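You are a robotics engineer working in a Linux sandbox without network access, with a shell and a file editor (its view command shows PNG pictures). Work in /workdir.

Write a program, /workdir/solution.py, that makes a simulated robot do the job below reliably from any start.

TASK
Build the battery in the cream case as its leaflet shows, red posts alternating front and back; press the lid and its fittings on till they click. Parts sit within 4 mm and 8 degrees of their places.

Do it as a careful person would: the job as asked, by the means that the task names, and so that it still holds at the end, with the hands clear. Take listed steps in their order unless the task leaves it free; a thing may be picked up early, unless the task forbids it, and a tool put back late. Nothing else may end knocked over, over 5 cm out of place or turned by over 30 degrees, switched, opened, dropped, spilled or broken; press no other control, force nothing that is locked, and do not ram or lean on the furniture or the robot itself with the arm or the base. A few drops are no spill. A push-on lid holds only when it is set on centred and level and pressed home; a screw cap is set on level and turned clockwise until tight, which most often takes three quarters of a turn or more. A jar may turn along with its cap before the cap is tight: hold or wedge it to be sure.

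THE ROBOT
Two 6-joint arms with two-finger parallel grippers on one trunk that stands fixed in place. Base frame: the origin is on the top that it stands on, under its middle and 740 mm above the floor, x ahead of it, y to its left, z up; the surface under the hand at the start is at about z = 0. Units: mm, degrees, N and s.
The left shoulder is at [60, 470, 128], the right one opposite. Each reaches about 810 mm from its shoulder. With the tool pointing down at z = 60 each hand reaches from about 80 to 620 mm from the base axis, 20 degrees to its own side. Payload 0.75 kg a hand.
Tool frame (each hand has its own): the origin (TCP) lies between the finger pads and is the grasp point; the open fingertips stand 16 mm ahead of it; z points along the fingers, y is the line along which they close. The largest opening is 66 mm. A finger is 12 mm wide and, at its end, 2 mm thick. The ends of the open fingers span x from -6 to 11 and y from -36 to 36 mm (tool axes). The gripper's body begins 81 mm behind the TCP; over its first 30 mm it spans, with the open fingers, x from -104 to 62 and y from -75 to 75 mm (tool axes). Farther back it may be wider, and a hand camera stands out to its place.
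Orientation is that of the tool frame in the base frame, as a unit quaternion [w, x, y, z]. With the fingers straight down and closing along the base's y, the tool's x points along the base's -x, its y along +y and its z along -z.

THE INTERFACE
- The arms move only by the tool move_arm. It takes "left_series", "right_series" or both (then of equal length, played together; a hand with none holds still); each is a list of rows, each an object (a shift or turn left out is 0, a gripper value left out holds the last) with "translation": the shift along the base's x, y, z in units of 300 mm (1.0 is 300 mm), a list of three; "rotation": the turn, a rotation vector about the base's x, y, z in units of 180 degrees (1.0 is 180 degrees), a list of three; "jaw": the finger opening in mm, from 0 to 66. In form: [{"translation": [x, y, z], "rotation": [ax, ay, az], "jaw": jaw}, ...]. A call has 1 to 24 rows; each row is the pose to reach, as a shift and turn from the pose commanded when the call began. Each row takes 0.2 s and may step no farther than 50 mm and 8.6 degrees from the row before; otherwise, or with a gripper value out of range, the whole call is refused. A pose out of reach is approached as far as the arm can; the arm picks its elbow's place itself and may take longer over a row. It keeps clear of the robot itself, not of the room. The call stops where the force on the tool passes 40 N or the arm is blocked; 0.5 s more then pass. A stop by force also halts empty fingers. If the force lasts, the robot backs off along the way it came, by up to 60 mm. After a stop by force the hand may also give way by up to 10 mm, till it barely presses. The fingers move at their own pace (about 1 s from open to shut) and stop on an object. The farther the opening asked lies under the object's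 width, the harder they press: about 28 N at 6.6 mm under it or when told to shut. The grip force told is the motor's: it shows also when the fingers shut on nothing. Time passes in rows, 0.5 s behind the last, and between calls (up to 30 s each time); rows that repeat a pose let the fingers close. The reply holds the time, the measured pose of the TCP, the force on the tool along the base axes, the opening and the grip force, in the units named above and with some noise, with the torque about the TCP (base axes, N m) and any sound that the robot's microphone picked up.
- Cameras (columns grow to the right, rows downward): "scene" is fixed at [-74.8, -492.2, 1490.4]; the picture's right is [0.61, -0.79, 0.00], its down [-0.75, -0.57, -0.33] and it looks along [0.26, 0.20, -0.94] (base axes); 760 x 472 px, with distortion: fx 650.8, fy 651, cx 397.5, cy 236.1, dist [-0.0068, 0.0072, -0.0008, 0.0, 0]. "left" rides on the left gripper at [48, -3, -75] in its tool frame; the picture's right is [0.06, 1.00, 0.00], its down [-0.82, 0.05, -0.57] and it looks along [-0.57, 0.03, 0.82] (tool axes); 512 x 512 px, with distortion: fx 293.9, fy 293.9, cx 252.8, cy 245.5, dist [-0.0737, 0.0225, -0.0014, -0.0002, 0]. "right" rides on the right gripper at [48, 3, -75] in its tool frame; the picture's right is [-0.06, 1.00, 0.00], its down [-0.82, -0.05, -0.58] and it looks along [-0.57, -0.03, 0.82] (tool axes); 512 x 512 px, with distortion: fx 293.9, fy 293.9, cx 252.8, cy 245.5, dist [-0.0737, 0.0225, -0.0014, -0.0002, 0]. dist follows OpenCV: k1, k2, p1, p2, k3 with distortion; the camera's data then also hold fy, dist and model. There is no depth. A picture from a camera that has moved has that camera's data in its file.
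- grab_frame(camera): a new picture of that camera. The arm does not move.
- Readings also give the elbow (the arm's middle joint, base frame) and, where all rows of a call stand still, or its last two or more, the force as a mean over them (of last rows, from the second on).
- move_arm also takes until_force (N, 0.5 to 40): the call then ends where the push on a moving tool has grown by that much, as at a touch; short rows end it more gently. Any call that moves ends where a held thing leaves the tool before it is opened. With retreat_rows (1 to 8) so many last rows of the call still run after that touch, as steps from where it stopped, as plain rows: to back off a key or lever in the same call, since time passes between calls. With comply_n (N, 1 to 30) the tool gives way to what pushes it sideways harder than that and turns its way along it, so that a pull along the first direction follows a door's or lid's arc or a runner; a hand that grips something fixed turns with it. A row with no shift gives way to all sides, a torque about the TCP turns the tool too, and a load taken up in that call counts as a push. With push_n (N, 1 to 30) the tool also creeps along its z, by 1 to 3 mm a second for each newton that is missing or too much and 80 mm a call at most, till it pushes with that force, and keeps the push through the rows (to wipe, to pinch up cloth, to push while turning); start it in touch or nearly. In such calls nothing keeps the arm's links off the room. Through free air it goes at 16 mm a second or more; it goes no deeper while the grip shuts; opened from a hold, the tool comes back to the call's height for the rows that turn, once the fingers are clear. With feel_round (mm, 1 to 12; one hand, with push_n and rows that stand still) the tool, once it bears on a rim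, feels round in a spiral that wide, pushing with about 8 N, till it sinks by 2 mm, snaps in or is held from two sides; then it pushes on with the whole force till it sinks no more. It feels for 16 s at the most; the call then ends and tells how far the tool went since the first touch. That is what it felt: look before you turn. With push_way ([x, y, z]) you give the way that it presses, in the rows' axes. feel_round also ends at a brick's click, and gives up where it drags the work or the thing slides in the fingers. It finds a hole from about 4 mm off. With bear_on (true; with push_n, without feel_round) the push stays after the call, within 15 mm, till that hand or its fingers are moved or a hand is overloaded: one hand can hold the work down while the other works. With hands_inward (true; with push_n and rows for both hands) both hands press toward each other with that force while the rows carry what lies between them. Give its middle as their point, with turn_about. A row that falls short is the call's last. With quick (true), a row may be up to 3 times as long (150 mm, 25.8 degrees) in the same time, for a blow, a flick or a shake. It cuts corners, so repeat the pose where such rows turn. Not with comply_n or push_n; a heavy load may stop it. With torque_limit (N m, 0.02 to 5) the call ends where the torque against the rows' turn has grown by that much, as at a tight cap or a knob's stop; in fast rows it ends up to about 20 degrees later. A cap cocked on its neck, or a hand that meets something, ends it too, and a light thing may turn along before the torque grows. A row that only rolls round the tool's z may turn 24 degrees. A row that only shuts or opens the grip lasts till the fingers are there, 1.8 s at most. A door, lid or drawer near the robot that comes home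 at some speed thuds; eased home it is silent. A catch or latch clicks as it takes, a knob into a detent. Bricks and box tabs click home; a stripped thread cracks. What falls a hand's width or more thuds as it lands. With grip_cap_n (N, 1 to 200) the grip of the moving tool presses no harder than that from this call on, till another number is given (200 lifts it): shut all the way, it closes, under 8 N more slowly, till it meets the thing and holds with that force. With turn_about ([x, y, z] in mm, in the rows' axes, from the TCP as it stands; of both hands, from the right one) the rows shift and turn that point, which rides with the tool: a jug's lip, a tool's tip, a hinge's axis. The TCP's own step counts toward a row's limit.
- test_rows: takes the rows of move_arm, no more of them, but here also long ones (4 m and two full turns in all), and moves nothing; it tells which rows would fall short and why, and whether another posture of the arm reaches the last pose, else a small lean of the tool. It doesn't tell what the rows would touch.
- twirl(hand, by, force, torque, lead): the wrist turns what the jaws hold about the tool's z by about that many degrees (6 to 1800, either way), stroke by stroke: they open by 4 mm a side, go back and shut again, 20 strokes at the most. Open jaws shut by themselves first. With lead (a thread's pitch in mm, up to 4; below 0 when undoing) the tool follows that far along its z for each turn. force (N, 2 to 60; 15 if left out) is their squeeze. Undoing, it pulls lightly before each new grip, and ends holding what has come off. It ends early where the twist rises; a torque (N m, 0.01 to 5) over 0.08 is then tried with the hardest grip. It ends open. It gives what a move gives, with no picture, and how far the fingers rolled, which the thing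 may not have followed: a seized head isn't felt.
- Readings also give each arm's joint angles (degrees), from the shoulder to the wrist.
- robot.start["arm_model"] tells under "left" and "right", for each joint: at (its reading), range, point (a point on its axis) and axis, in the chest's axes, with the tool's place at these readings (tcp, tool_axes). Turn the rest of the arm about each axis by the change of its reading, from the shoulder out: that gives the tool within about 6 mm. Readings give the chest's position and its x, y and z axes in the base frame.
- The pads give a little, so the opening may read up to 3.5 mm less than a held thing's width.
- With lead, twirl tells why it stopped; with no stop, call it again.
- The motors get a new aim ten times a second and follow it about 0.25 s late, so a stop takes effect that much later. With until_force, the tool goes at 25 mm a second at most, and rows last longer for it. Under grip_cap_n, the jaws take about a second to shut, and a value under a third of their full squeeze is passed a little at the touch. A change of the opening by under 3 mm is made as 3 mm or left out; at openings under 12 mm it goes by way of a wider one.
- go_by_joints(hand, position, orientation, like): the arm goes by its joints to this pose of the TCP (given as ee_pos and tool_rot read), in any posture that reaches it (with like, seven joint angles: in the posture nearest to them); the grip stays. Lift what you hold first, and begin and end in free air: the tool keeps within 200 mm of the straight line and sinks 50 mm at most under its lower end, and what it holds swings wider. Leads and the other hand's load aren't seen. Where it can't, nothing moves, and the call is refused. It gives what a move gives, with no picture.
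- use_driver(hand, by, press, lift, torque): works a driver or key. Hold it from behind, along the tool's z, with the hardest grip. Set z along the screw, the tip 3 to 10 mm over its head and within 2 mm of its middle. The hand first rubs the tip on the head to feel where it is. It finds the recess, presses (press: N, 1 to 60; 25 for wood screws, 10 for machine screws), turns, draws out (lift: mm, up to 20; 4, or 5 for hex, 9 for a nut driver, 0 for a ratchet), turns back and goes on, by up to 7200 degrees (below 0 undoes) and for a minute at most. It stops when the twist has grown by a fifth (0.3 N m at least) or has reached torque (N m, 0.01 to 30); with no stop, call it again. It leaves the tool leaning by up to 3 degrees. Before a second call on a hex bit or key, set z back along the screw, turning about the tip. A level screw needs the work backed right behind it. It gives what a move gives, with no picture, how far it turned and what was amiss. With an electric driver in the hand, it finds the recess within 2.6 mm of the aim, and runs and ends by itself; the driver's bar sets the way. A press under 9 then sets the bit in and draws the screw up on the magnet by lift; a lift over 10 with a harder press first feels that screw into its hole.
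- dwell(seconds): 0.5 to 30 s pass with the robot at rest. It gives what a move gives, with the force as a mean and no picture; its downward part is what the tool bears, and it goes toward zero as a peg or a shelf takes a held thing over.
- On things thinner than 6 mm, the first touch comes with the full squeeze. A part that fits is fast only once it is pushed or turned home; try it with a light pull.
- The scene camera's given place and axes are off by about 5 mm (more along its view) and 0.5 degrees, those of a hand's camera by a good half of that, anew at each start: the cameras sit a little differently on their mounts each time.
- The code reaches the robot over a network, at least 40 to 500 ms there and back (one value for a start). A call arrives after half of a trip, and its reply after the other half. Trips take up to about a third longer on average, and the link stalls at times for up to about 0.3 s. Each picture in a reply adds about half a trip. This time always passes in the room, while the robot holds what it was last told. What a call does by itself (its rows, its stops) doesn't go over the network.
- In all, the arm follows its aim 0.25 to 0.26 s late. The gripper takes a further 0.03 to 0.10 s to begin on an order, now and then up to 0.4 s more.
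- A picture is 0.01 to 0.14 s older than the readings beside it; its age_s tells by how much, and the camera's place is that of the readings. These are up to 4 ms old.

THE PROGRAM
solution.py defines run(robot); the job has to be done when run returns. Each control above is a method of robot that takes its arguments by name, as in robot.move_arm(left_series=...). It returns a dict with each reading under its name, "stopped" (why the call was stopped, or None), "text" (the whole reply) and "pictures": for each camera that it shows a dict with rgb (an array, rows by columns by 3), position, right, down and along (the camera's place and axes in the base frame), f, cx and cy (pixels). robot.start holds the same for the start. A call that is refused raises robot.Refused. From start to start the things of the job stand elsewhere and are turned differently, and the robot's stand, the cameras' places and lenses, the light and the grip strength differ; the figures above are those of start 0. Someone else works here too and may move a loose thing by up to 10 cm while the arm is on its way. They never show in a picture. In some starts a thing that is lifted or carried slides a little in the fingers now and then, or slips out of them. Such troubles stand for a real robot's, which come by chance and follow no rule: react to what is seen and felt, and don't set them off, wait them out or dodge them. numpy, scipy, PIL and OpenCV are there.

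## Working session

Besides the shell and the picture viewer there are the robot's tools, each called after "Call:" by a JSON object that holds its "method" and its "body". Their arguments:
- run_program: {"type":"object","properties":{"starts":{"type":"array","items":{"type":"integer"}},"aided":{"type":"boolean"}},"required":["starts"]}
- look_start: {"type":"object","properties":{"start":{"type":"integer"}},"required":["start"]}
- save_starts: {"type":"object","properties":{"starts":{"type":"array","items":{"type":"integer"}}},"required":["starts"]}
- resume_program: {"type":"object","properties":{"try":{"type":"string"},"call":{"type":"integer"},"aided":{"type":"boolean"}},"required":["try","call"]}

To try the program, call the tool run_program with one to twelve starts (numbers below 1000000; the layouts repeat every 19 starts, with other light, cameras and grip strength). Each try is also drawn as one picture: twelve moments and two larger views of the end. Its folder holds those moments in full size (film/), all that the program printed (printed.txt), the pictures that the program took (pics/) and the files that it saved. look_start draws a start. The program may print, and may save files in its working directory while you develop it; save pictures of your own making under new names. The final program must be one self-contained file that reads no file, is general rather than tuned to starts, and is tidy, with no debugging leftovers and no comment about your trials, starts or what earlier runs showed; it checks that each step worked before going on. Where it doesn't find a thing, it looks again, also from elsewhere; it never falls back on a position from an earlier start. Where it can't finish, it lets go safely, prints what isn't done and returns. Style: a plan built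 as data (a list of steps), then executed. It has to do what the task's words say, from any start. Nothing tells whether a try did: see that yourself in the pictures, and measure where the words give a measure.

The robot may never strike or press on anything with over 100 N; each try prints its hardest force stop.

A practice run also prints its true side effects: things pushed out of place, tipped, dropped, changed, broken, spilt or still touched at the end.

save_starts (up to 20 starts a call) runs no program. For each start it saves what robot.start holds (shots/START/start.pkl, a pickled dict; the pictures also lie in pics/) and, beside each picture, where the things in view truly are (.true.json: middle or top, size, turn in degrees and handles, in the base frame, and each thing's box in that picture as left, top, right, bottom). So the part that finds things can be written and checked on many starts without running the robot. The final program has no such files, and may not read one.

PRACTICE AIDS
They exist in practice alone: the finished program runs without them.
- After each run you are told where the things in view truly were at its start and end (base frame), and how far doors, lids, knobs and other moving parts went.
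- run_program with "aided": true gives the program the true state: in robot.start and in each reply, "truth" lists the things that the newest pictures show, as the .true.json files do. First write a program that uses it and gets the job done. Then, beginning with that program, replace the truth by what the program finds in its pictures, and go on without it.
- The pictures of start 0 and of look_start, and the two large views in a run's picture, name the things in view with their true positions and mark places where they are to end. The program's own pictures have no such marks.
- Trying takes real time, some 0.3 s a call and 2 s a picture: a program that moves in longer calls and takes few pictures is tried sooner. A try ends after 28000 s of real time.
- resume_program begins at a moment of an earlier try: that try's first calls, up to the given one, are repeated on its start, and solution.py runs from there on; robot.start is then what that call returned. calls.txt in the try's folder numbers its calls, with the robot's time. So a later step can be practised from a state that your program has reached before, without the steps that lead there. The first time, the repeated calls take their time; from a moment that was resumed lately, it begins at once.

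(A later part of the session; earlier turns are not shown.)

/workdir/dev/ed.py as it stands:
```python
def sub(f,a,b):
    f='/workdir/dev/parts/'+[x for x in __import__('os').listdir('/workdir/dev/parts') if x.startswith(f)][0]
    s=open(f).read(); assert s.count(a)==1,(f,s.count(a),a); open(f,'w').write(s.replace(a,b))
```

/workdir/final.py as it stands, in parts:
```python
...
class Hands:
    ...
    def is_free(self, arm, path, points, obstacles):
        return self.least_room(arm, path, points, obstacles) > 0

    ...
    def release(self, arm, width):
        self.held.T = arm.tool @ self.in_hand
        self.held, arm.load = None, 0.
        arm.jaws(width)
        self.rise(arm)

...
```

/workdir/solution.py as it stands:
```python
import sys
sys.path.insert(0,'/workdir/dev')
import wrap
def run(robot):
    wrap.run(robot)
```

```bash
cd /workdir/dev; cat build.py; grep -n "self.release(arm, width)" parts/*; python3 -c "import pyflakes; print(pyflakes.__version__)"; cat ed.py; wc -l parts/*
```

```text
"""build.py [dev]: writes /workdir/solution.py (final form), or the dev wrapper"""
import sys,glob,re,ast
if len(sys.argv)>1 and sys.argv[1]=='dev':
    open('/workdir/solution.py','w').write("import sys\nsys.path.insert(0,'/workdir/dev')\nimport wrap\ndef run(robot):\n    "+(sys.argv[2] if len(sys.argv)>2 else 'wrap.run(robot)')+"\n"); sys.exit()
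src=''.join(open(f).read() for f in sorted(glob.glob('/workdir/dev/parts/p*.py')))
out=[l for l in src.split('\n') if not re.match(r'\s*note\(',l) and not l.rstrip().endswith('#dev')]
src='\n'.join(out).replace('f1 = ','')
ast.parse(src); assert not re.search(r'(?<![.\w])note\(',src.replace('def note(','')) and 'tw(' not in src
open('/workdir/final.py','w').write(src)
if len(sys.argv)==1: open('/workdir/solution.py','w').write(src)
print(len(out),'lines')
parts/p7_hands.py:446:        self.release(arm, width)
def sub(f,a,b):
    f='/workdir/dev/parts/'+[x for x in __import__('os').listdir('/workdir/dev/parts') if x.startswith(f)][0]
    s=open(f).read(); assert s.count(a)==1,(f,s.count(a),a); open(f,'w').write(s.replace(a,b))
   205 parts/p1_geometry.py
   277 parts/p2_vision.py
   214 parts/p3_arm.py
    96 parts/p4_shapes.py
   155 parts/p5_planning.py
   165 parts/p6_bench.py
   213 parts/p6a_find.py
   490 parts/p7_hands.py
   219 parts/p8_scout.py
   267 parts/p9_job.py
  2301 totalTraceback (most recent call last):
  File "<string>", line 1, in <module>
    import pyflakes; print(pyflakes.__version__)
    ^^^^^^^^^^^^^^^
ModuleNotFoundError: No module named 'pyflakes'
```

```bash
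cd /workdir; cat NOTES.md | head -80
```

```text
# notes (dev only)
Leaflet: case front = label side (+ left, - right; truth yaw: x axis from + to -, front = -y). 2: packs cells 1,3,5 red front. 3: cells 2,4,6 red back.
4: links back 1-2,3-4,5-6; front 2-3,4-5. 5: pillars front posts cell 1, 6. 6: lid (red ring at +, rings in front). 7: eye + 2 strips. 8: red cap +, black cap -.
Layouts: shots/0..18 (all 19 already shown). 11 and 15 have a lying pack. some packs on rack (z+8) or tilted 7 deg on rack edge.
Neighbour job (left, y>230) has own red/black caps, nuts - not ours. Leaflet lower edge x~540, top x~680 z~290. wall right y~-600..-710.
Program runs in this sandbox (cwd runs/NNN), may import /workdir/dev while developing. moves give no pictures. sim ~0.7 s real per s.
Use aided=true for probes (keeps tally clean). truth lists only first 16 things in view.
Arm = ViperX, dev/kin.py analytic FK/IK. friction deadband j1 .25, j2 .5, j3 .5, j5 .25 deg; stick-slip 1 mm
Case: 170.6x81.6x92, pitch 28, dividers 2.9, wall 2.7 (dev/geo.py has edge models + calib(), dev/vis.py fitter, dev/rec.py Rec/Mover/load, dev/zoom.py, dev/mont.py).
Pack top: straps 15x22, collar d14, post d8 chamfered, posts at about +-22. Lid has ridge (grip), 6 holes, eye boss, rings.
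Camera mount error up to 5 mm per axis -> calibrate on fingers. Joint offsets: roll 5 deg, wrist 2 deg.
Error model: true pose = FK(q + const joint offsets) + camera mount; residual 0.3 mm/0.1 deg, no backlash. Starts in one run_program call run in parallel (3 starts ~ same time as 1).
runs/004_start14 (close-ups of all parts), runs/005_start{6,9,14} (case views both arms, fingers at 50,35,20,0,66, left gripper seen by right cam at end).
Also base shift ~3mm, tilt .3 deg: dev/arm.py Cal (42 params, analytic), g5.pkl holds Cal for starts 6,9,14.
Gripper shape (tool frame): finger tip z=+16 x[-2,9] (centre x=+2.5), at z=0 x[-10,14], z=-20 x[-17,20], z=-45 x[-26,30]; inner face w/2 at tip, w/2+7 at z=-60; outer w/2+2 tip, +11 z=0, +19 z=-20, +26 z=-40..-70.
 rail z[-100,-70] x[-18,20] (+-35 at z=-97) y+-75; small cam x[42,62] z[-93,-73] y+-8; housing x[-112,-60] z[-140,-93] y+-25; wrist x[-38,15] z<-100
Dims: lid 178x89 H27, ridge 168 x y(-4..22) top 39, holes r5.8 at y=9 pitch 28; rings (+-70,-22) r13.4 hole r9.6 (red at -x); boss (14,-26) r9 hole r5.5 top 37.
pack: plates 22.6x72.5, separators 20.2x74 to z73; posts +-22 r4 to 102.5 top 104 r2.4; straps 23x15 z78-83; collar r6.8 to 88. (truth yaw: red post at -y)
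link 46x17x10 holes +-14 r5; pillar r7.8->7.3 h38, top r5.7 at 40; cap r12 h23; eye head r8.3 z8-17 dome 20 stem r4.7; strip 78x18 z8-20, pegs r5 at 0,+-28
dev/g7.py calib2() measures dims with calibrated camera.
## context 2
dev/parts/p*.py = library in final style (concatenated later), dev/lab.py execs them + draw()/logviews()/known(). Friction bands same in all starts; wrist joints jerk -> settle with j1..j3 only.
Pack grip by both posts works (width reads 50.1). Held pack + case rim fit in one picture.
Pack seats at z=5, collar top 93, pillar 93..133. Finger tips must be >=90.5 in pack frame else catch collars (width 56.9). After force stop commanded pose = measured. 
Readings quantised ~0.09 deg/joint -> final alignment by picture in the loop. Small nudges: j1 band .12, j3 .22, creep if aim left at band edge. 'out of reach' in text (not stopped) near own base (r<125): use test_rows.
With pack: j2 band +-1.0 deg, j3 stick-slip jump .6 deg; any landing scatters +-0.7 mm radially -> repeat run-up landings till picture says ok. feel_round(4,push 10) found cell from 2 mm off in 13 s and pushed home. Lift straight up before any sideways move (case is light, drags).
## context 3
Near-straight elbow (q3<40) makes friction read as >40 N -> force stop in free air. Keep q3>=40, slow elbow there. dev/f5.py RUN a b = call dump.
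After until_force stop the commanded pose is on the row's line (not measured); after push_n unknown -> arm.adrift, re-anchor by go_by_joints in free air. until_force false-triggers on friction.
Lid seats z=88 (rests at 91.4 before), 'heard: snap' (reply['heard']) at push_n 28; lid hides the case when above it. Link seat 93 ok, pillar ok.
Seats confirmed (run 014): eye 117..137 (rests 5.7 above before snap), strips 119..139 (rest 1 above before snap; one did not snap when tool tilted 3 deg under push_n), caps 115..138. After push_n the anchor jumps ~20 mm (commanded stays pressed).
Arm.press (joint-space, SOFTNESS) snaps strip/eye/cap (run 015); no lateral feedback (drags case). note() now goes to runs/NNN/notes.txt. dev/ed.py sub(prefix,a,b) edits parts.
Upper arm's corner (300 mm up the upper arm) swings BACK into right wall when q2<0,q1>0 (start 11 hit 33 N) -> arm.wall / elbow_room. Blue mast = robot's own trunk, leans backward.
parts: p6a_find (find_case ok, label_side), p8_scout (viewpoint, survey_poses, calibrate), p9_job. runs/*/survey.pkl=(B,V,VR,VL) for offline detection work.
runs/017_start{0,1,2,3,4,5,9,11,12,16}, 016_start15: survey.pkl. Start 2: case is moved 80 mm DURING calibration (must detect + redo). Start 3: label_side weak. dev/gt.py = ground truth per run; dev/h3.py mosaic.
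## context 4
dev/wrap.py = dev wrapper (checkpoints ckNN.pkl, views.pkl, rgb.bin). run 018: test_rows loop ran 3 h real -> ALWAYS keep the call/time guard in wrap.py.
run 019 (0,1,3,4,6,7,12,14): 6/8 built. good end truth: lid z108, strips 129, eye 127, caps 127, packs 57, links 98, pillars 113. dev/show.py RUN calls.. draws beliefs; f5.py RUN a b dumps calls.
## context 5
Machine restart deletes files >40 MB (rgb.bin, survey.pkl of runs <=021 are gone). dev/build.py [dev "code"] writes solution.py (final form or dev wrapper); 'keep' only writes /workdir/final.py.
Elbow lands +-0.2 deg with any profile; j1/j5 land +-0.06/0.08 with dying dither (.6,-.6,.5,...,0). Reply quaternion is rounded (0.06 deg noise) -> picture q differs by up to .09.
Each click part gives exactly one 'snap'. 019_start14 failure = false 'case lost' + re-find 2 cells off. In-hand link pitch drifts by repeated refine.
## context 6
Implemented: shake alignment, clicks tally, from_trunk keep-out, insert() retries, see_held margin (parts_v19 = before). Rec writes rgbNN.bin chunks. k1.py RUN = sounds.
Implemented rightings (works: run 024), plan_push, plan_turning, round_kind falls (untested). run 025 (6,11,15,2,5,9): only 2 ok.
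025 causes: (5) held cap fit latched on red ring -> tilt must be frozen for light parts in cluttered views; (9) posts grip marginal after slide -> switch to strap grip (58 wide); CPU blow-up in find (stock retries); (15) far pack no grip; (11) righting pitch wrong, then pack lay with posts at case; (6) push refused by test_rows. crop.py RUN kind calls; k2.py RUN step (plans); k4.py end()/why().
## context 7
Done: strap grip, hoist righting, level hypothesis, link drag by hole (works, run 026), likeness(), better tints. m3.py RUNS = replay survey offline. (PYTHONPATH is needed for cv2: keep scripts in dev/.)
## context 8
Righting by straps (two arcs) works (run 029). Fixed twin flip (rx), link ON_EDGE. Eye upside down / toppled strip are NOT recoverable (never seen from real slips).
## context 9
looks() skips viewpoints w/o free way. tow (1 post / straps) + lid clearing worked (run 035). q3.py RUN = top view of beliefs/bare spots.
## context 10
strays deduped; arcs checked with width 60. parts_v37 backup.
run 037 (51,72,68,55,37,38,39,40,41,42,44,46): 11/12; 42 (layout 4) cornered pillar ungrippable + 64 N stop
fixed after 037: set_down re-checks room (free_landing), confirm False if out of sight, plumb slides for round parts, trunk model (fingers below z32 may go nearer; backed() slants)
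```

```bash
cd /workdir/dev; python3 - <<'E'
from ed import sub
sub('p7','self.release(arm, width)','self.release(arm, self.plan.grip.opening)')
E
cat > lint.py <<'E'
"""undefined globals, unused globals/functions/locals in final.py"""
import sys,ast,symtable,builtins,re
src=open(sys.argv[1] if len(sys.argv)>1 else '/workdir/final.py').read()
top=symtable.symtable(src,'f','exec'); defined={s.get_name() for s in top.get_symbols() if s.is_assigned() or s.is_imported() or s.is_namespace()}
used=set(); bad=[]
def walk(t,path):
    for s in t.get_symbols():
        n=s.get_name()
        if s.is_referenced() and (s.is_global() or t is top):
            used.add(n)
            if n not in defined and not hasattr(builtins,n): bad.append(('UNDEFINED',path,n))
    if t.get_type()=='function':
        inner=set()
        def frees(c):
            for k in c.get_children():
                inner.update(x.get_name() for x in k.get_symbols() if x.is_free()); frees(k)
        frees(t)
        for s in t.get_symbols():
            n=s.get_name()
            if s.is_local() and not s.is_referenced() and n not in inner and not n.startswith(('_','.')) and n!='self': bad.append(('unused param' if s.is_parameter() else 'unused local',path,n))
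    for c in t.get_children(): walk(c,path+'.'+c.get_name())
walk(top,'')
for n in sorted(defined-used-{'run'}): bad.append(('unused global','',n))
tree=ast.parse(src)
attrs_set=set(); attrs_used=set(); selfused=set()
for x in ast.walk(tree):
    if isinstance(x,ast.ClassDef):
        for b in x.body:
            if isinstance(b,ast.FunctionDef): attrs_set.add(b.name)
            if isinstance(b,ast.AnnAssign): attrs_set.add(b.target.id)
            if isinstance(b,ast.Assign):
                for t in b.targets:
                    for y in ast.walk(t):
                        if isinstance(y,ast.Name): attrs_set.add(y.id)
    if isinstance(x,ast.Attribute):
        (attrs_set if isinstance(x.ctx,ast.Store) else attrs_used).add(x.attr)
        if isinstance(x.value,ast.Name) and x.value.id in('self','arm','bench','part','plan') and isinstance(x.ctx,ast.Load): selfused.add(x.attr)
for n in sorted(attrs_set-attrs_used):
    if not n.startswith('__'): bad.append(('unused attr','',n))
for n in sorted(selfused-attrs_set): bad.append(('UNDEFINED attr','',n))
for b in bad: print(*b)
sys.exit(any(b[0].startswith('UNDEF') for b in bad))
E
python3 build.py keep; python3 lint.py
```

```text
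2276 lines
unused param .Calibration.sensitivity T
unused param .View.mask_fingers width
unused local .View.mask_fingers side
unused local .refine seen
unused local .Arm.rows origin
unused param .Arm.split mm
unused param .Arm.split degrees
unused param .hand_points width
unused local .hand_points x0
unused local .hand_points x1
unused local .hand_points y0
unused local .hand_points y1
unused param .Bench.loose kind
unused param .Bench.known but
unused local .Bench.neighbours rays
unused param .Bench.likeness part
unused param .Bench.likeness T
unused param .label_side.patch zs
unused param .Chart.best_views within
unused local .Chart.best_views points
unused local .Plan.arcs first
unused local .Plan.arcs last
unused local .Hands.travel home
unused local .Hands.rise before
unused local .Hands.seatings dip
unused param .Hands.landings in_hand
unused param .Hands.landings width
unused local .Hands.landings obstacles
unused local .Hands.rightings upright
unused param .Hands.takings rest
unused local .Hands.takings kind
unused local .Hands.plan_relay cost
unused local .Hands.slides goal
unused param .Hands.plan_tow step
unused local .Scout.telling_poses q
unused local .Scout.read_label face
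unused local .Scout.prepare bench
unused local .Fitter.press_with_fingertips obstacles
unused local .Fitter.press_with_fingertips point
```

```bash
cd /workdir/dev; cat parts/p7_hands.py | head -330
```

```text
# ---------------------------------------------------------------- picking and seating

HOME = {'left': pose(pointing(-20), (300, 400, 300)), 'right': pose(pointing(15), (330, -400, 270))}
CLEAR_HEIGHT = 165


class Slipped(Trouble):
    """The held part has left the fingers."""


class Plan:
    """A grip for a part: by which arm, the tool's pose in the part's frame, and what speaks against it.
    A fallen pack is taken by another hold at first, and turns between the pads from that."""

    def __init__(self, arm, grip, hold, cost):
        self.arm, self.grip, self.hold, self.first, self.cost = arm, grip, hold, hold, cost

    @property
    def rights(self):
        return self.first is not self.hold

    def arcs(self, T):
        """The joint angles by which the pack that lies at T is tipped up on its foot, and those that swing it upright."""
        first, last = self.first @ pose(p=PADS), self.hold @ pose(p=PADS)
        tools = [tipped(T, np.interp(share, (0, 1), (tilt_of(T), 20)), -2 * share) @ between(first, last, share) @ pose(p=-PADS)
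                 for share in np.linspace(0, 1, 15)[1:]]
        return [self.arm.model.joints(tool) for tool in tools], self.arm.straight(tools[-1], tipped(T) @ self.hold, 9)


class Hands:
    """Moves parts about without touching anything else."""

    def __init__(self, bench):
        self.bench = bench
        self.held = self.plan = self.origin = self.in_hand = None
        self.held_score = 0.

    def load_of(self, arm):
        return (self.held.kind, self.in_hand) if self.held and self.plan.arm is arm else ()

    def moving_points(self, width, kind=None, in_hand=None):
        points = hand_points(width)
        if kind is not None:
            load = apply(in_hand, KINDS[kind].points)
            points = np.vstack([points, np.c_[load, np.full(len(load), 4)]])
        return points

    def least_room(self, arm, path, points, obstacles):
        return min(min(room(points, arm.model.tool(q), obstacles).min(), arm.elbow_room(q)) for q in path)

    def is_free(self, arm, path, points, obstacles):
        return self.least_room(arm, path, points, obstacles) > 0

    def travel_height(self, kind=None, in_hand=None):
        return CLEAR_HEIGHT + (16 if kind is None else max(np.linalg.norm(in_hand[:3, 3]) - 25 * (kind == 'pack'), 16))

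    def raised(self, arm, T, height):
        """The pose lifted to a height and, where that is out of reach or near a wall, shifted into the arm's easy range."""
        up = shifted(T, z=max(height - T[2, 3], 0))
        outward = (up[:3, 3] - SHOULDER[arm.hand]) * (1, 1, 0)
        radius = np.linalg.norm(outward)
        for far in range(0, 210, 15):
            for turn in (180, 0, 50, -50, 130, -130, 90, -90)[:1 + 7 * bool(far)]:
                goal = shifted(up, *rz(np.radians(turn)) @ outward * far / radius)
                if np.hypot(*(goal[:3, 3] - SHOULDER[arm.hand])[:2]) > 205:
                    q = arm.model.joints(goal)
                    if q[2] > np.radians(57) and arm.elbow_room(q) > 8 and room(OPEN_HAND, goal, self.bench.fixtures).min() > 6:
                        return goal
        return up

    def travel(self, arm, T, jaw=None):
        """Goes through free air to T: directly, by a higher way or by way of the arm's home."""
        other = self.bench.other(arm)
        if apart(other.tool, HOME[other.hand])[0] > 40:
            self.park(other)
        load = self.load_of(arm)
        points, obstacles = self.moving_points(max(arm.width, jaw or 0), *load), self.bench.obstacles(self.held)
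        goal, home = arm.model.joints(T), arm.model.joints(HOME[arm.hand])
        high = [arm.model.joints(self.raised(arm, A, max(arm.tool[2, 3], T[2, 3]) + 50)) for A in (arm.tool, T)]
        middle = [np.r_[(arm.q[0] + goal[0]) / 2, home[1:5], q[5]] for q in (arm.q, goal)]
        by_home, best = [np.r_[home[:5], q[5]] for q in (arm.q, goal)], None
        for stops in ([], high, middle, [high[0], *middle, high[1]], by_home, [high[0], *by_home, high[1]]):
            stops = [arm.q, *stops, goal]
            path = [q for a, b in zip(stops, stops[1:]) for q in arm.split(a, b)]
            least = self.least_room(arm, path, points, obstacles)
            if best is None or least > best[0]:
                best = least, path
            if least > min(5, self.least_room(arm, [arm.q, goal], points, obstacles) - 1):
                break
        arrived = best[0] > -4 and arm.follow(best[1], jaw)
        if load:
            self.check_held()
        if not arrived:
            note('  travel', best[0], arm.reply['text'][-300:])
            raise Trouble('no free way for the %s arm' % arm.hand)

    def rise(self, arm, straight=35):
        """Lifts the hand, and what it holds, straight up and then out of the way. An outstretched arm with a load
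        turns its shoulder before its elbow, since their friction together would be taken for a push."""
        load = self.load_of(arm)
        height = self.travel_height(*load)
        clear = min(arm.tool[2, 3] + straight, height)
        for _ in range(5):
            if arm.tool[2, 3] < height - 15:
                gap = max(clear - arm.tool[2, 3], 0)
                up = shifted(arm.tool, z=gap) if from_trunk(shifted(arm.tool, z=gap)) > 24 else backed(arm.tool, gap)
                lift, away = arm.straight(arm.tool, up, 15), arm.straight(up, self.raised(arm, up, height))
                if lift[-1][2] < np.radians(36 + 17 * arm.load):
                    away = [np.r_[away[-1][0], away[-1][1] - .01, lift[-1][2], away[-1][3:]], away[-1]]
                arm.follow(lift + away)
            if load:
                self.check_held()
        if arm.tool[2, 3] < height - 30:
            raise Trouble('the %s hand is stuck' % arm.hand)
        if arm.adrift:
            before = arm.tool
            arm.anchor(forward(arm.hand, arm.aim))
            note('  anchor jump', tw(inv(before) @ arm.tool), arm.reply['time'])

    def park(self, arm):
        self.rise(arm)
        points = self.moving_points(arm.width)
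        goal = arm.model.joints(HOME[arm.hand])
        path = arm.split(arm.q, goal)
        if not self.is_free(arm, path, points, self.bench.obstacles()):
            path = arm.split(arm.q, np.r_[goal[:5], arm.q[5]])
            path += arm.split(path[-1], goal)
        arm.follow(path)

    def stance(self, arm, T, width, obstacles):
        """What speaks against having the tool at T: a strained posture or little room."""
        cost = strain(arm, T)
        if np.isfinite(cost):
            points = hand_points(width)
            left = room(points, T, obstacles)
            cost += np.inf if min(left.min(), from_trunk(T)) < 0 else (1 - left[points[:, 2] < -5].min() / 12).clip(0) ** 2 * 2
            cost += max(17 - from_trunk(T), 0) / 5
        return cost + strain(arm, shifted(T, z=35)) / 3 if np.isfinite(cost) else cost

    def way_in(self, arm, T, height, gap=35):
        up = backed(T, gap)
        top = self.raised(arm, up, height)
        return top, arm.straight(top, up, 25), arm.straight(up, T, 12)

    def grips(self, arm, part, grips, rest=UPRIGHT):
        """All grips that this arm could take of a part where it lies so as to set it down resting thus, the best first."""
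        obstacles, plans = self.bench.obstacles(part), []
        for grip in grips:
            for hold, cost in (item for item in grip.holds if min(tilt_of(rest @ item[0]), tilt_of(part.T @ item[0])) > 125):
                cost += self.stance(arm, part.T @ hold, grip.opening + 2, obstacles)
                cost += sum(np.allclose(hold, tried) for tried in part.tried) / 2
                if np.isfinite(cost):
                    plans.append(Plan(arm, grip, hold, cost + .1 * abs(arm.model.joints(part.T @ hold)[5] - arm.q[5])))
        return sorted(plans, key=lambda plan: plan.cost)

    def can_go(self, arm, T, width, kind, in_hand, obstacles, gap=35):
        """Whether the way down to T and back is free, with and without the part."""
        top, upper, lower = self.way_in(arm, T, self.travel_height(kind, in_hand), gap)
        return (np.isfinite(strain(arm, top))
                and self.is_free(arm, lower, hand_points(width), obstacles)
                and self.is_free(arm, [arm.model.joints(top)] + upper, self.moving_points(width, kind, in_hand), obstacles)
                and (from_trunk(T) > 28 or arm.allows(arm.split(arm.q, upper[0]) + upper + lower)))

    def seatings(self, arm, part, in_hand, width, step):
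        """The turns in which a held part could go to its seat, the best first. With a pack, the fingertips dip into its cell."""
        base, dip, found = self.bench.base(step), 14 * (part.kind == 'pack'), []
        obstacles = [(shape, shifted(T, z=-dip * (shape is base.shape)), span) for shape, T, span in self.bench.obstacles(part)]
        for turn in KINDS[part.kind].turns:
            seat = step.seat @ place(yaw=turn)
            T = base.T @ seat @ inv(in_hand)
            cost = self.stance(arm, T, min(width + 7, 62), obstacles) + strain(arm, shifted(T, z=step.depth + 10)) / 3
            if np.isfinite(cost):
                under_camera = apply(inv(base.T) @ T, (65, 0, 0))
                found.append((cost + max(abs(under_camera[0]) - 70, 0) / 25 + max(abs(under_camera[1]) - 40, 0) / 50, seat))
        return sorted(found, key=lambda item: item[0])

    def plan_for_seat(self, part, step):
        """The best grip by which the right arm can both lift the part and seat it."""
        arm, options = self.bench.right, []
        for plan in self.grips(arm, part, KINDS[part.kind].grips)[:12]:
            for cost, seat in self.seatings(arm, part, inv(plan.hold), plan.grip.width, step)[:1]:
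                options.append((plan.cost + cost, plan, seat))
        for _, plan, seat in sorted(options, key=lambda item: item[0]):
            if self.can_go(arm, part.T @ plan.hold, plan.grip.opening, part.kind, inv(plan.hold), self.bench.obstacles(part)):
                return plan
        return None

    def see_held(self, arm, view, mm=.7, degrees=.8, margin=.06):
        """Finds the held part between the fingers anew; it may have slid or turned there. A new pose has to
        fit the picture better than the known one by the margin. A small part's turn is judged only where no
        margin is needed, before a plain background; elsewhere a round part is taken to slide only up or down."""
        self.check_held()
        shape, guess, plumb = self.held.shape, arm.tool @ self.in_hand, KINDS[self.held.kind].round and margin
        pads = inv(self.in_hand) @ pose(ry(np.arctan2(-arm.tool[2, 0], -arm.tool[2, 2])), PADS)
        others, turns = self.bench.neighbours(guess, [view], self.held), arm.load or not margin
        known = refine([view], shape, guess, spread(.03, .03), others, widths=(1,))
        fit = refine([view], shape, guess, carried(spread((.15 if plumb else mm, mm, mm), degrees if turns else .2), pads), others)
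        good = max(.5, self.held_score - .12)
        for pitch in (0, -14, 14, -28, 28) if self.held.kind == 'pack' else (0,):
            if fit.score < good:
                start = guess @ pads @ pose(ry(np.radians(pitch))) @ inv(pads)
                doubt = carried(spread((.15 if plumb else 4, 1, 5), (2, 7, 2) if turns else .2), pads)
                wider = locate([view], shape, start, doubt, others, good + .05)
                fit = wider if wider.score > fit.score + .08 else fit
        if fit.score > max(.3, known.score + margin):
            note('  held %.2f -> %.2f' % (known.score, fit.score), tw(inv(arm.tool) @ fit.T @ inv(self.in_hand)))
            self.in_hand, self.held_score = inv(arm.tool) @ fit.T, fit.score
        self.held.T = arm.tool @ self.in_hand
        return fit

    def landings(self, arm, part, in_hand, width, rest):
        """Poses on bare mat, within the reach of this arm and the right one, in which the part could be set down."""
        kind, obstacles = KINDS[part.kind], self.bench.obstacles(part)
        radius = np.hypot(*apply(rest, kind.points)[:, :2].T).max()
        ring = np.array([(r * np.cos(a), r * np.sin(a), 8, 14) for r in np.linspace(0, radius, 5) for a in np.arange(0, 6.2, .3)])
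        spots = self.bench.spots[(self.bench.spots[:, 2] > radius + 5) & (self.bench.spots[:, 1] < self.bench.tape), :2]
        awkward = np.max([abs(np.hypot(*(spots - SHOULDER[hand][:2]).T) - 350) for hand in (arm.hand, 'right')], 0)
        awkward += .15 * np.hypot(*(spots - part.T[:2, 3]).T)
        chosen, found, parts = [], [], [other.solid for other in self.bench.known(part)]
        for spot in spots[np.argsort(awkward)]:
            if len(chosen) < 24 and all(np.hypot(*(spot - other)) > 30 for other in chosen) and room(ring, place(*spot), parts).min() > 0:
                chosen.append(spot)
                poses = [place(*spot, 0, yaw) @ rest for yaw in range(0, 360, 30)]
                costs = [self.stance(arm, T @ inv(in_hand), width, obstacles) for T in poses]
                found += [(costs[i], poses[i]) for i in np.argsort(costs)[:1 if kind.round and rest is UPRIGHT else 12]]
        return sorted((item for item in found if np.isfinite(item[0])), key=lambda item: item[0])

    def rightings(self, arm, part):
        """The ways to take a fallen pack by its straps from above and tip it upright."""
        lies, obstacles, found = part.T, self.bench.obstacles(part), []
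        part.T = upright = tipped(lies)
        plans, part.T = self.grips(arm, part, KINDS['pack'].grips), lies
        for plan in plans:
            turns = [(upright @ plan.hold)[:3, :3] @ ry(np.radians(lean)) for lean in range(-40, 41, 10)]
            tools = [pose(R, apply(lies, (0, 0, 85)) - R @ PADS) for R in turns]
            costs = [self.stance(arm, T, 68, obstacles) + (180 - tilt_of(T)) ** 2 / 400 + max(112 - tilt_of(inv(lies) @ T), 0) ** 2 / 50
                     if tilt_of(inv(lies) @ T) > 88 else np.inf for T in tools]
            T = tools[np.argmin(costs)]
            plan.first, plan.cost = inv(lies) @ T, plan.cost + min(costs)
            if (np.isfinite(plan.cost) and self.can_go(arm, T, 66, None, None, obstacles)
                    and all(self.is_free(arm, arc[1:], hand_points(60), obstacles) for arc in plan.arcs(lies))):
                found.append(plan)
        return found

    def takings(self, part, rest=UPRIGHT):
        """All ways in which either arm could take a part, the best first."""
        kind = KINDS[part.kind]
        plans = [plan for arm in (self.bench.right, self.bench.left)
                 for plan in (self.rightings(arm, part) if part.on_face else self.grips(arm, part, kind.grips + kind.spare_grips, rest))]
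        return sorted(plans, key=lambda plan: plan.cost)

    def plan_relay(self, part, step, away_from=None, rest=UPRIGHT):
        """A grip by either arm and a landing where the right arm can take the part, and for a step to its seat."""
        kind, origin, obstacles = KINDS[part.kind], part.T, self.bench.obstacles(part)
        grips, go_on = (kind.grips, self.plan_for_seat) if rest is UPRIGHT else (kind.spare_grips, self.plan_relay)
        for plan in self.takings(part, rest)[:30]:
            def free(T):
                return self.can_go(plan.arm, T @ plan.hold, plan.grip.opening, part.kind, inv(plan.hold), obstacles)
            options = []
            if free(tipped(origin) if plan.rights else origin):
                for cost, part.T in self.landings(plan.arm, part, inv(plan.hold), plan.grip.opening + 2, rest)[:60]:
                    cost += 0 if away_from is None else 1e3 / np.linalg.norm(part.middle - away_from.middle)
                    options += [(cost + after.cost, part.T) for after in self.grips(self.bench.right, part, grips)[:1]]
            for _, part.T in sorted(options, key=lambda item: item[0])[:8]:
                if free(part.T) and (step is None or go_on(part, step)):
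                    landing, part.T = part.T, origin
                    return functools.partial(self.relay, part, plan, landing)
            part.T = origin
        return None

    def plan_turning(self, part, step):
        """A relay of a small fallen part to a place and a rest from which it can be stood up."""
        kind, origin = KINDS[part.kind], part.T
        for turn in kind.turns if kind.small and tilt_of(origin) > 45 else ():
            part.T = origin @ place(yaw=turn)
            relay = self.plan_relay(part, step, rest=kind.falls[0])
            if relay:
                return relay
        part.T = origin
        return None

    def slides(self, part):
        """The rows of poses by which a fallen pack could slide freely to a bare place, the shortest first."""
        origin, others, body = part.T, self.bench.obstacles(part)[1:], np.c_[KINDS['pack'].points, np.full(len(KINDS['pack'].points), 4)]
        flat = place(yaw=yaw_of(tipped(origin))) @ lying(ry, -90 * np.sign(origin[2, 0]), 13.5, 52)
        middle, least = part.middle, room(body, origin, others).clip(None, 0) - 1
        moves = itertools.product((0, 35, 65, 100, 140, 185), range(0, 360, 30), (0, -35, 35, -70, 70))
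        for far, way, turn in sorted((move for move in moves if move[0] or not move[1]), key=lambda move: move[0] + abs(move[2]))[1:]:
            goal = place(*(middle + rz(np.radians(way)) @ (far, 0, 0))[:2], 0, turn) @ flat
            poses = [between(origin, goal, share) for share in np.linspace(0, 1, (far + abs(turn)) // 10 + 1)[1:]]
            swept = np.vstack([apply(T, body[:, :3]) for T in (poses[::-3] if middle[2] < 16 else poses[-1:])])
            swept = swept[part.shape.distance(apply(inv(origin), swept)) > 12]
            if all((room(body, T, others) > least).all() for T in poses[::-1]) and self.bench.is_bare(swept):
                yield poses

    def plan_tow(self, part, step):
        """A grip at its posts by which a fallen pack is slid to where it can be stood up, or at least nearer."""
        origin, others, options = part.T, self.bench.obstacles(part), []
        plans = [plan for arm in (self.bench.right, self.bench.left) for plan in self.grips(arm, part, TOWING * bool(part.on_face), origin)[:10]
                 if self.can_go(arm, origin @ plan.hold, plan.grip.opening, None, None, others)]
        for poses in self.slides(part) if plans else ():
            part.T = poses[-1]
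            gain = np.subtract(*(np.linalg.norm(apply(T, (0, 0, 52)) - SHOULDER['right']) for T in (origin, part.T)))
            after, part.T = [plan.cost for plan in self.takings(part)] + [50 - gain / 10] * bool(gain > 60), origin
            costs = [plan.cost + self.stance(plan.arm, poses[-1] @ plan.hold, plan.grip.opening, others) for plan in plans if after]
            for cost, plan in sorted(zip(costs, plans), key=lambda item: item[0])[:3]:
                path, width = [plan.arm.model.joints(T @ plan.hold) for T in poses], plan.grip.opening
                if (np.isfinite(cost) and self.is_free(plan.arm, path, hand_points(width), others)
                        and self.can_go(plan.arm, poses[-1] @ plan.hold, width, None, None, others)):
                    options.append((cost + after[0] + len(poses) / 4, plan, poses))
                    break
            if sum(option[0] < 25 for option in options) == 6:
                break
        return functools.partial(self.tow, part, *min(options, key=lambda item: item[0])[1:]) if options else None

    def strokes(self, part, way, far):
        """The pairs of poses between which the shut fingers could slide a part that far, the best first. A link is
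        drawn by a corner of the fingertips in its leading hole; other parts are pushed from behind."""
        arm, hand, others, found = self.bench.right, hand_points(0), self.bench.obstacles(part), []
        x, y, _ = part.middle + way * ((apply(part.T, KINDS[part.kind].points) - part.middle) @ way).min() - 9 * way
        hole = apply(part.T, (np.copysign(14, part.T[:3, 0] @ (way + (.1, 0, 0))), 0, 8))
        for yaw, lean, roll in itertools.product(range(0, 360, 15), (-35, -22, 0, 22, 35), range(-30, 31, 15)):
            R = pointing(yaw_of(part.T) + yaw, lean) @ rx(np.radians(roll))
            if part.kind == 'link':
                A = pose(R, hole - R @ (TIPS - (3 * np.sign(R[2, 0]), 0, 0)))
            else:
                A = pose(R, (x, y, 3 + abs(R[2, :2]) @ (5.75, 2)) - R @ TIPS)
                while room(hand, A, [part.solid]).min() < 2:
```

```bash
cd /workdir/dev; cat > lint.py <<'E'
"""undefined globals, unused globals/attributes/locals in final.py"""
import sys,ast,builtins,dis,types
src=open(sys.argv[1] if len(sys.argv)>1 else '/workdir/final.py').read()
code=compile(src,'f','exec'); bad=[]; used=set()
defined={i.argval for i in dis.get_instructions(code) if i.opname=='STORE_NAME'}
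def walk(c):
    own={i.argval for i in dis.get_instructions(c) if i.opname=='STORE_NAME'}
    for i in dis.get_instructions(c):
        if i.opname in('LOAD_GLOBAL','LOAD_NAME'):
            used.add(i.argval)
            if i.argval not in defined|own and not hasattr(builtins,i.argval) and not i.argval.startswith('__'): bad.append(('UNDEFINED',c.co_qualname,i.argval))
    for k in c.co_consts:
        if isinstance(k,types.CodeType): walk(k)
walk(code)
for n in sorted(defined-used-{'run','__doc__'}): bad.append(('unused global','',n))
tree=ast.parse(src); attrs_set=set(); attrs_used=set(); selfused=set()
for x in ast.walk(tree):
    if isinstance(x,ast.FunctionDef):
        st={a.arg for a in x.args.args}|{y.id for y in ast.walk(x) if isinstance(y,ast.Name) and isinstance(y.ctx,ast.Store)}
        ld={y.id for y in ast.walk(x) if isinstance(y,ast.Name) and isinstance(y.ctx,ast.Load)}
        for n in st-ld-{'_','self'}: bad.append(('unused local',x.name,n))
    if isinstance(x,ast.ClassDef):
        for b in x.body:
            if isinstance(b,ast.FunctionDef): attrs_set.add(b.name)
            if isinstance(b,ast.AnnAssign): attrs_set.add(b.target.id)
            if isinstance(b,ast.Assign):
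                attrs_set|={y.id for t in b.targets for y in ast.walk(t) if isinstance(y,ast.Name)}
    if isinstance(x,ast.Attribute):
        (attrs_set if isinstance(x.ctx,ast.Store) else attrs_used).add(x.attr)
        if isinstance(x.value,ast.Name) and x.value.id in('self','arm','bench','part','plan','step','kind','view','fit') and isinstance(x.ctx,ast.Load): selfused.add(x.attr)
for n in sorted(attrs_set-attrs_used):
    if not n.startswith('__'): bad.append(('unused attr','',n))
for n in sorted(selfused-attrs_set): bad.append(('UNDEFINED attr','',n))
for b in bad: print(*b)
E
echo "import subprocess; subprocess.run([sys.executable,'/workdir/dev/lint.py'])" >> build.py; python3 build.py keep; sed -n 331,490p parts/p7_hands.py
```

```text
unused local rise before
unused local plan_tow step
unused local prepare bench
2276 lines
                    A = shifted(A, *-3 * way)
            B, cost = shifted(A, *way * (far + 5)), self.stance(arm, A, 0, others) + 9 * (part.kind == 'link' and not lean)
            if np.isfinite(cost):
                found.append((cost + self.stance(arm, B, 0, others) + (abs(lean) + abs(roll)) / 30, A, B))
        return [(A, B) for cost, A, B in sorted(found, key=lambda item: item[0]) if np.isfinite(cost)]

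    def plan_push(self, part, step):
        """A stroke of the shut fingers that slides a part out of a corner without setting it rolling."""
        arm, origin, others, options = self.bench.right, part.T, self.bench.obstacles(part), []
        body = np.c_[KINDS[step.kind].points, np.full(len(KINDS[step.kind].points), 1.5)]
        axes = origin[:3, 2 * (KINDS[part.kind].round and tilt_of(origin) > 45):3].T
        for way in (side * np.r_[axis[:2], 0] / np.hypot(*axis[:2]) for axis in axes if abs(axis[2]) < .6 for side in (-1, 1)):
            for far in (30, 45, 60):
                part.T = shifted(origin, *way * far)
                after, part.T = self.takings(part), origin
                if after and all(room(body, shifted(origin, *way * mm + (0, 0, 5)), others).min() > 0 for mm in range(12, far + 8, 5)):
                    options.append((after[0].cost + far / 30, way, far))
        for _, way, far in sorted(options, key=lambda item: item[0]):
            for A, B in self.strokes(part, way, far)[:10]:
                if self.is_free(arm, arm.straight(A, B, 10), hand_points(0), others) and all(self.can_go(arm, T, 0, None, None, others) for T in (A, B)):
                    return functools.partial(self.push, part, A, B)
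        return None

    def plan_clearing(self, part, step):
        """A relay of the loose neighbour that keeps the fingers from this part."""
        for other in sorted(self.bench.loose(), key=lambda other: np.inf if other.lost else np.linalg.norm(other.middle - part.middle))[1:5]:
            if other is not self.bench.case and not other.lost:
                other.lost = True
                helps = any(planner(part, step) for planner in (self.plan_for_seat, self.plan_relay, self.plan_tow, self.plan_push))
                other.lost = False
                relay = helps and self.plan_relay(other, None, part)
                if relay:
                    return relay
        return None

    def reach(self, part, plan):
        """Brings the open fingers down round a part, looking on the way where it is."""
        arm, views, seen = plan.arm, [], False
        part.tried.append(plan.hold)
        top, upper, lower = self.way_in(arm, part.T @ plan.first, self.travel_height())
        self.travel(arm, top, plan.grip.opening)
        if not arm.allows(upper + lower):
            part.tried += [plan.hold] * 9
            raise Trouble('the %s arm cannot get down to the %s' % (arm.hand, part.kind))
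        for gap, pace in ((39.5, 30), (1.5, 12)):
            views.append(arm.look())
            seen = self.bench.confirm(part, views, 2 if seen else 5)
            T = part.T @ shifted(plan.first, z=5 * part.on_face)
            if gap < 20:
                arm.settle(backed(T, 20), PADS, 1.6, 3)
            if not arm.line(backed(T, gap), pace) or (arm.tool[2, 3] > T[2, 3] + gap + 6 and arm.reply[arm.hand + '_wrist_force'][2] > 12):
                raise Trouble('something is in the way of the fingers')
        arm.settle(part.T @ plan.first, PADS)
        self.bench.confirm(part, views[1:] * bool(part.on_face) + [arm.look()], 1.5)

    def pick(self, part, plan):
        arm, grip = plan.arm, plan.grip
        self.reach(part, plan)
        self.in_hand = inv(arm.tool) @ part.T
        width = arm.jaws(0, 11 if plan.rights else 200)
        if not .82 * grip.width - 1.5 < width < grip.width + 2.5:
            arm.jaws(grip.opening)
            self.bench.lose(part)
            raise Trouble('the fingers shut to %.0f mm on the %s' % (width, part.kind))
        self.held, self.plan, self.origin = part, plan, part.T
        for arc in plan.arcs(part.T) if plan.rights else ():
            arm.follow(arc, free=False)
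            self.in_hand = inv(plan.hold)
            self.check_held()
            arm.look(2) #dev
            arm.jaws(0)
        self.in_hand[1, 3], self.held_score, arm.load = inv(plan.hold)[1, 3], 0., KINDS[part.kind].load
        self.rise(arm)
        self.see_held(arm, arm.look(2), 1.2, (2, 2 if arm.load else .8, 2), 0)

    def check_held(self):
        part, arm = self.held, self.plan.arm
        if 'left the tool' in arm.reply['text']:
            arm.send([arm.aim] * 6, 0)
        if arm.width < .6 * self.plan.grip.width:
            part.T, part.lost, self.held, arm.load = arm.tool @ self.in_hand, True, None, 0.
            raise Slipped('the %s slipped out of the fingers' % part.kind)

    def release(self, arm, width):
        self.held.T = arm.tool @ self.in_hand
        self.held, arm.load = None, 0.
        arm.jaws(width)
        self.rise(arm)

    def free_landing(self, wanted):
        """The wanted landing or, where the hand has no room there as the part is now held, another; at the worst,
        one where the part is let go as it hangs."""
        arm, part, kind, width = self.plan.arm, self.held, KINDS[self.held.kind], self.plan.grip.opening
        hanging = pose(pointing() @ self.in_hand[:3, :3])
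        rests = kind.falls[0] if wanted and tilt_of(wanted[0]) > 45 else UPRIGHT, shifted(hanging, z=-apply(hanging, kind.points)[:, 2].min())
        others = (T for rest in rests for _, T in self.landings(arm, part, shifted(self.in_hand, z=3), width + 2, rest)[:20])
        for landing in itertools.chain(wanted, others):
            T = shifted(landing @ inv(self.in_hand), z=5)
            if np.isfinite(strain(arm, T)) and self.can_go(arm, T, width, part.kind, self.in_hand, self.bench.obstacles(part)):
                note('  landing', not wanted or landing is not wanted[0], tw(landing))
                return landing
        raise Trouble('there is no room to set the %s down' % part.kind)

    def set_down(self, *wanted):
        arm, part, landing = self.plan.arm, self.held, self.free_landing(wanted)
        for _ in range(3):
            self.travel(arm, self.way_in(arm, landing @ inv(self.in_hand), self.travel_height(part.kind, self.in_hand))[0])
            self.see_held(arm, arm.look(2))
            before, landing = landing, self.free_landing([landing])
            if landing is before:
                break
        if not all(arm.line(backed(landing @ inv(self.in_hand), gap), 25) for gap in (35, 15)):
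            raise Trouble('something is in the way of the %s' % part.kind)
        self.see_held(arm, arm.look(2))
        arm.line(shifted(landing @ inv(self.in_hand), z=-1.5), 6, free=False)
        self.release(arm, self.plan.grip.opening)
        self.bench.confirm(part, [arm.look()], 3)

    def relay(self, part, plan, landing):
        note('  relay', part.kind, tw(part.T), plan.arm.hand, plan.grip.width, round(tilt_of(plan.hold)), tw(landing))
        self.pick(part, plan)
        self.set_down(landing)

    def tow(self, part, plan, poses):
        arm = plan.arm
        note('  tow', tw(part.T), arm.hand, plan.grip.width, round(tilt_of(plan.hold)), round(tilt_of(part.T @ plan.hold)), tw(poses[-1]))
        self.reach(part, plan)
        arm.jaws(0)
        arm.follow([arm.model.joints(T @ plan.hold) for T in poses], free=False)
        arm.look() #dev
        part.T = arm.tool @ inv(plan.hold)
        arm.jaws(plan.grip.opening)
        self.rise(arm)
        self.bench.confirm(part, [arm.look()], 9)

    def push(self, part, A, B):
        arm = self.bench.right
        note('  push', part.kind, tw(part.T), A[:3, 3], B[:3, 3], tilt_of(A))
        self.travel(arm, self.way_in(arm, A, self.travel_height())[0], 40)
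        before = part.T
        self.bench.confirm(part, [arm.look()], 3)
        A, B = (shifted(T, *(part.T - before)[:2, 3]) for T in (A, B))
        arm.jaws(0)
        for T in (backed(A, 35), shifted(A, z=6)):
            if not arm.line(T, 15):
                raise Trouble('something is in the way of the fingers')
            arm.settle(T, TIPS)
        arm.sink(TIPS, 6)
        arm.look() #dev
        arm.line(B, 6, free=False)
        arm.look() #dev
        self.rise(arm)
        arm.jaws(40)
        part.T = shifted(part.T, *.85 * (B - A)[:2, 3])
        self.bench.confirm(part, [arm.look()], 9)

    def put_back(self):
        """Sets the held part down where it stood or, if that was no firm stand, on a bare spot."""
        self.rise(self.plan.arm)
        self.set_down(*[self.origin] * bool(tilt_of(self.origin) < 3))
```

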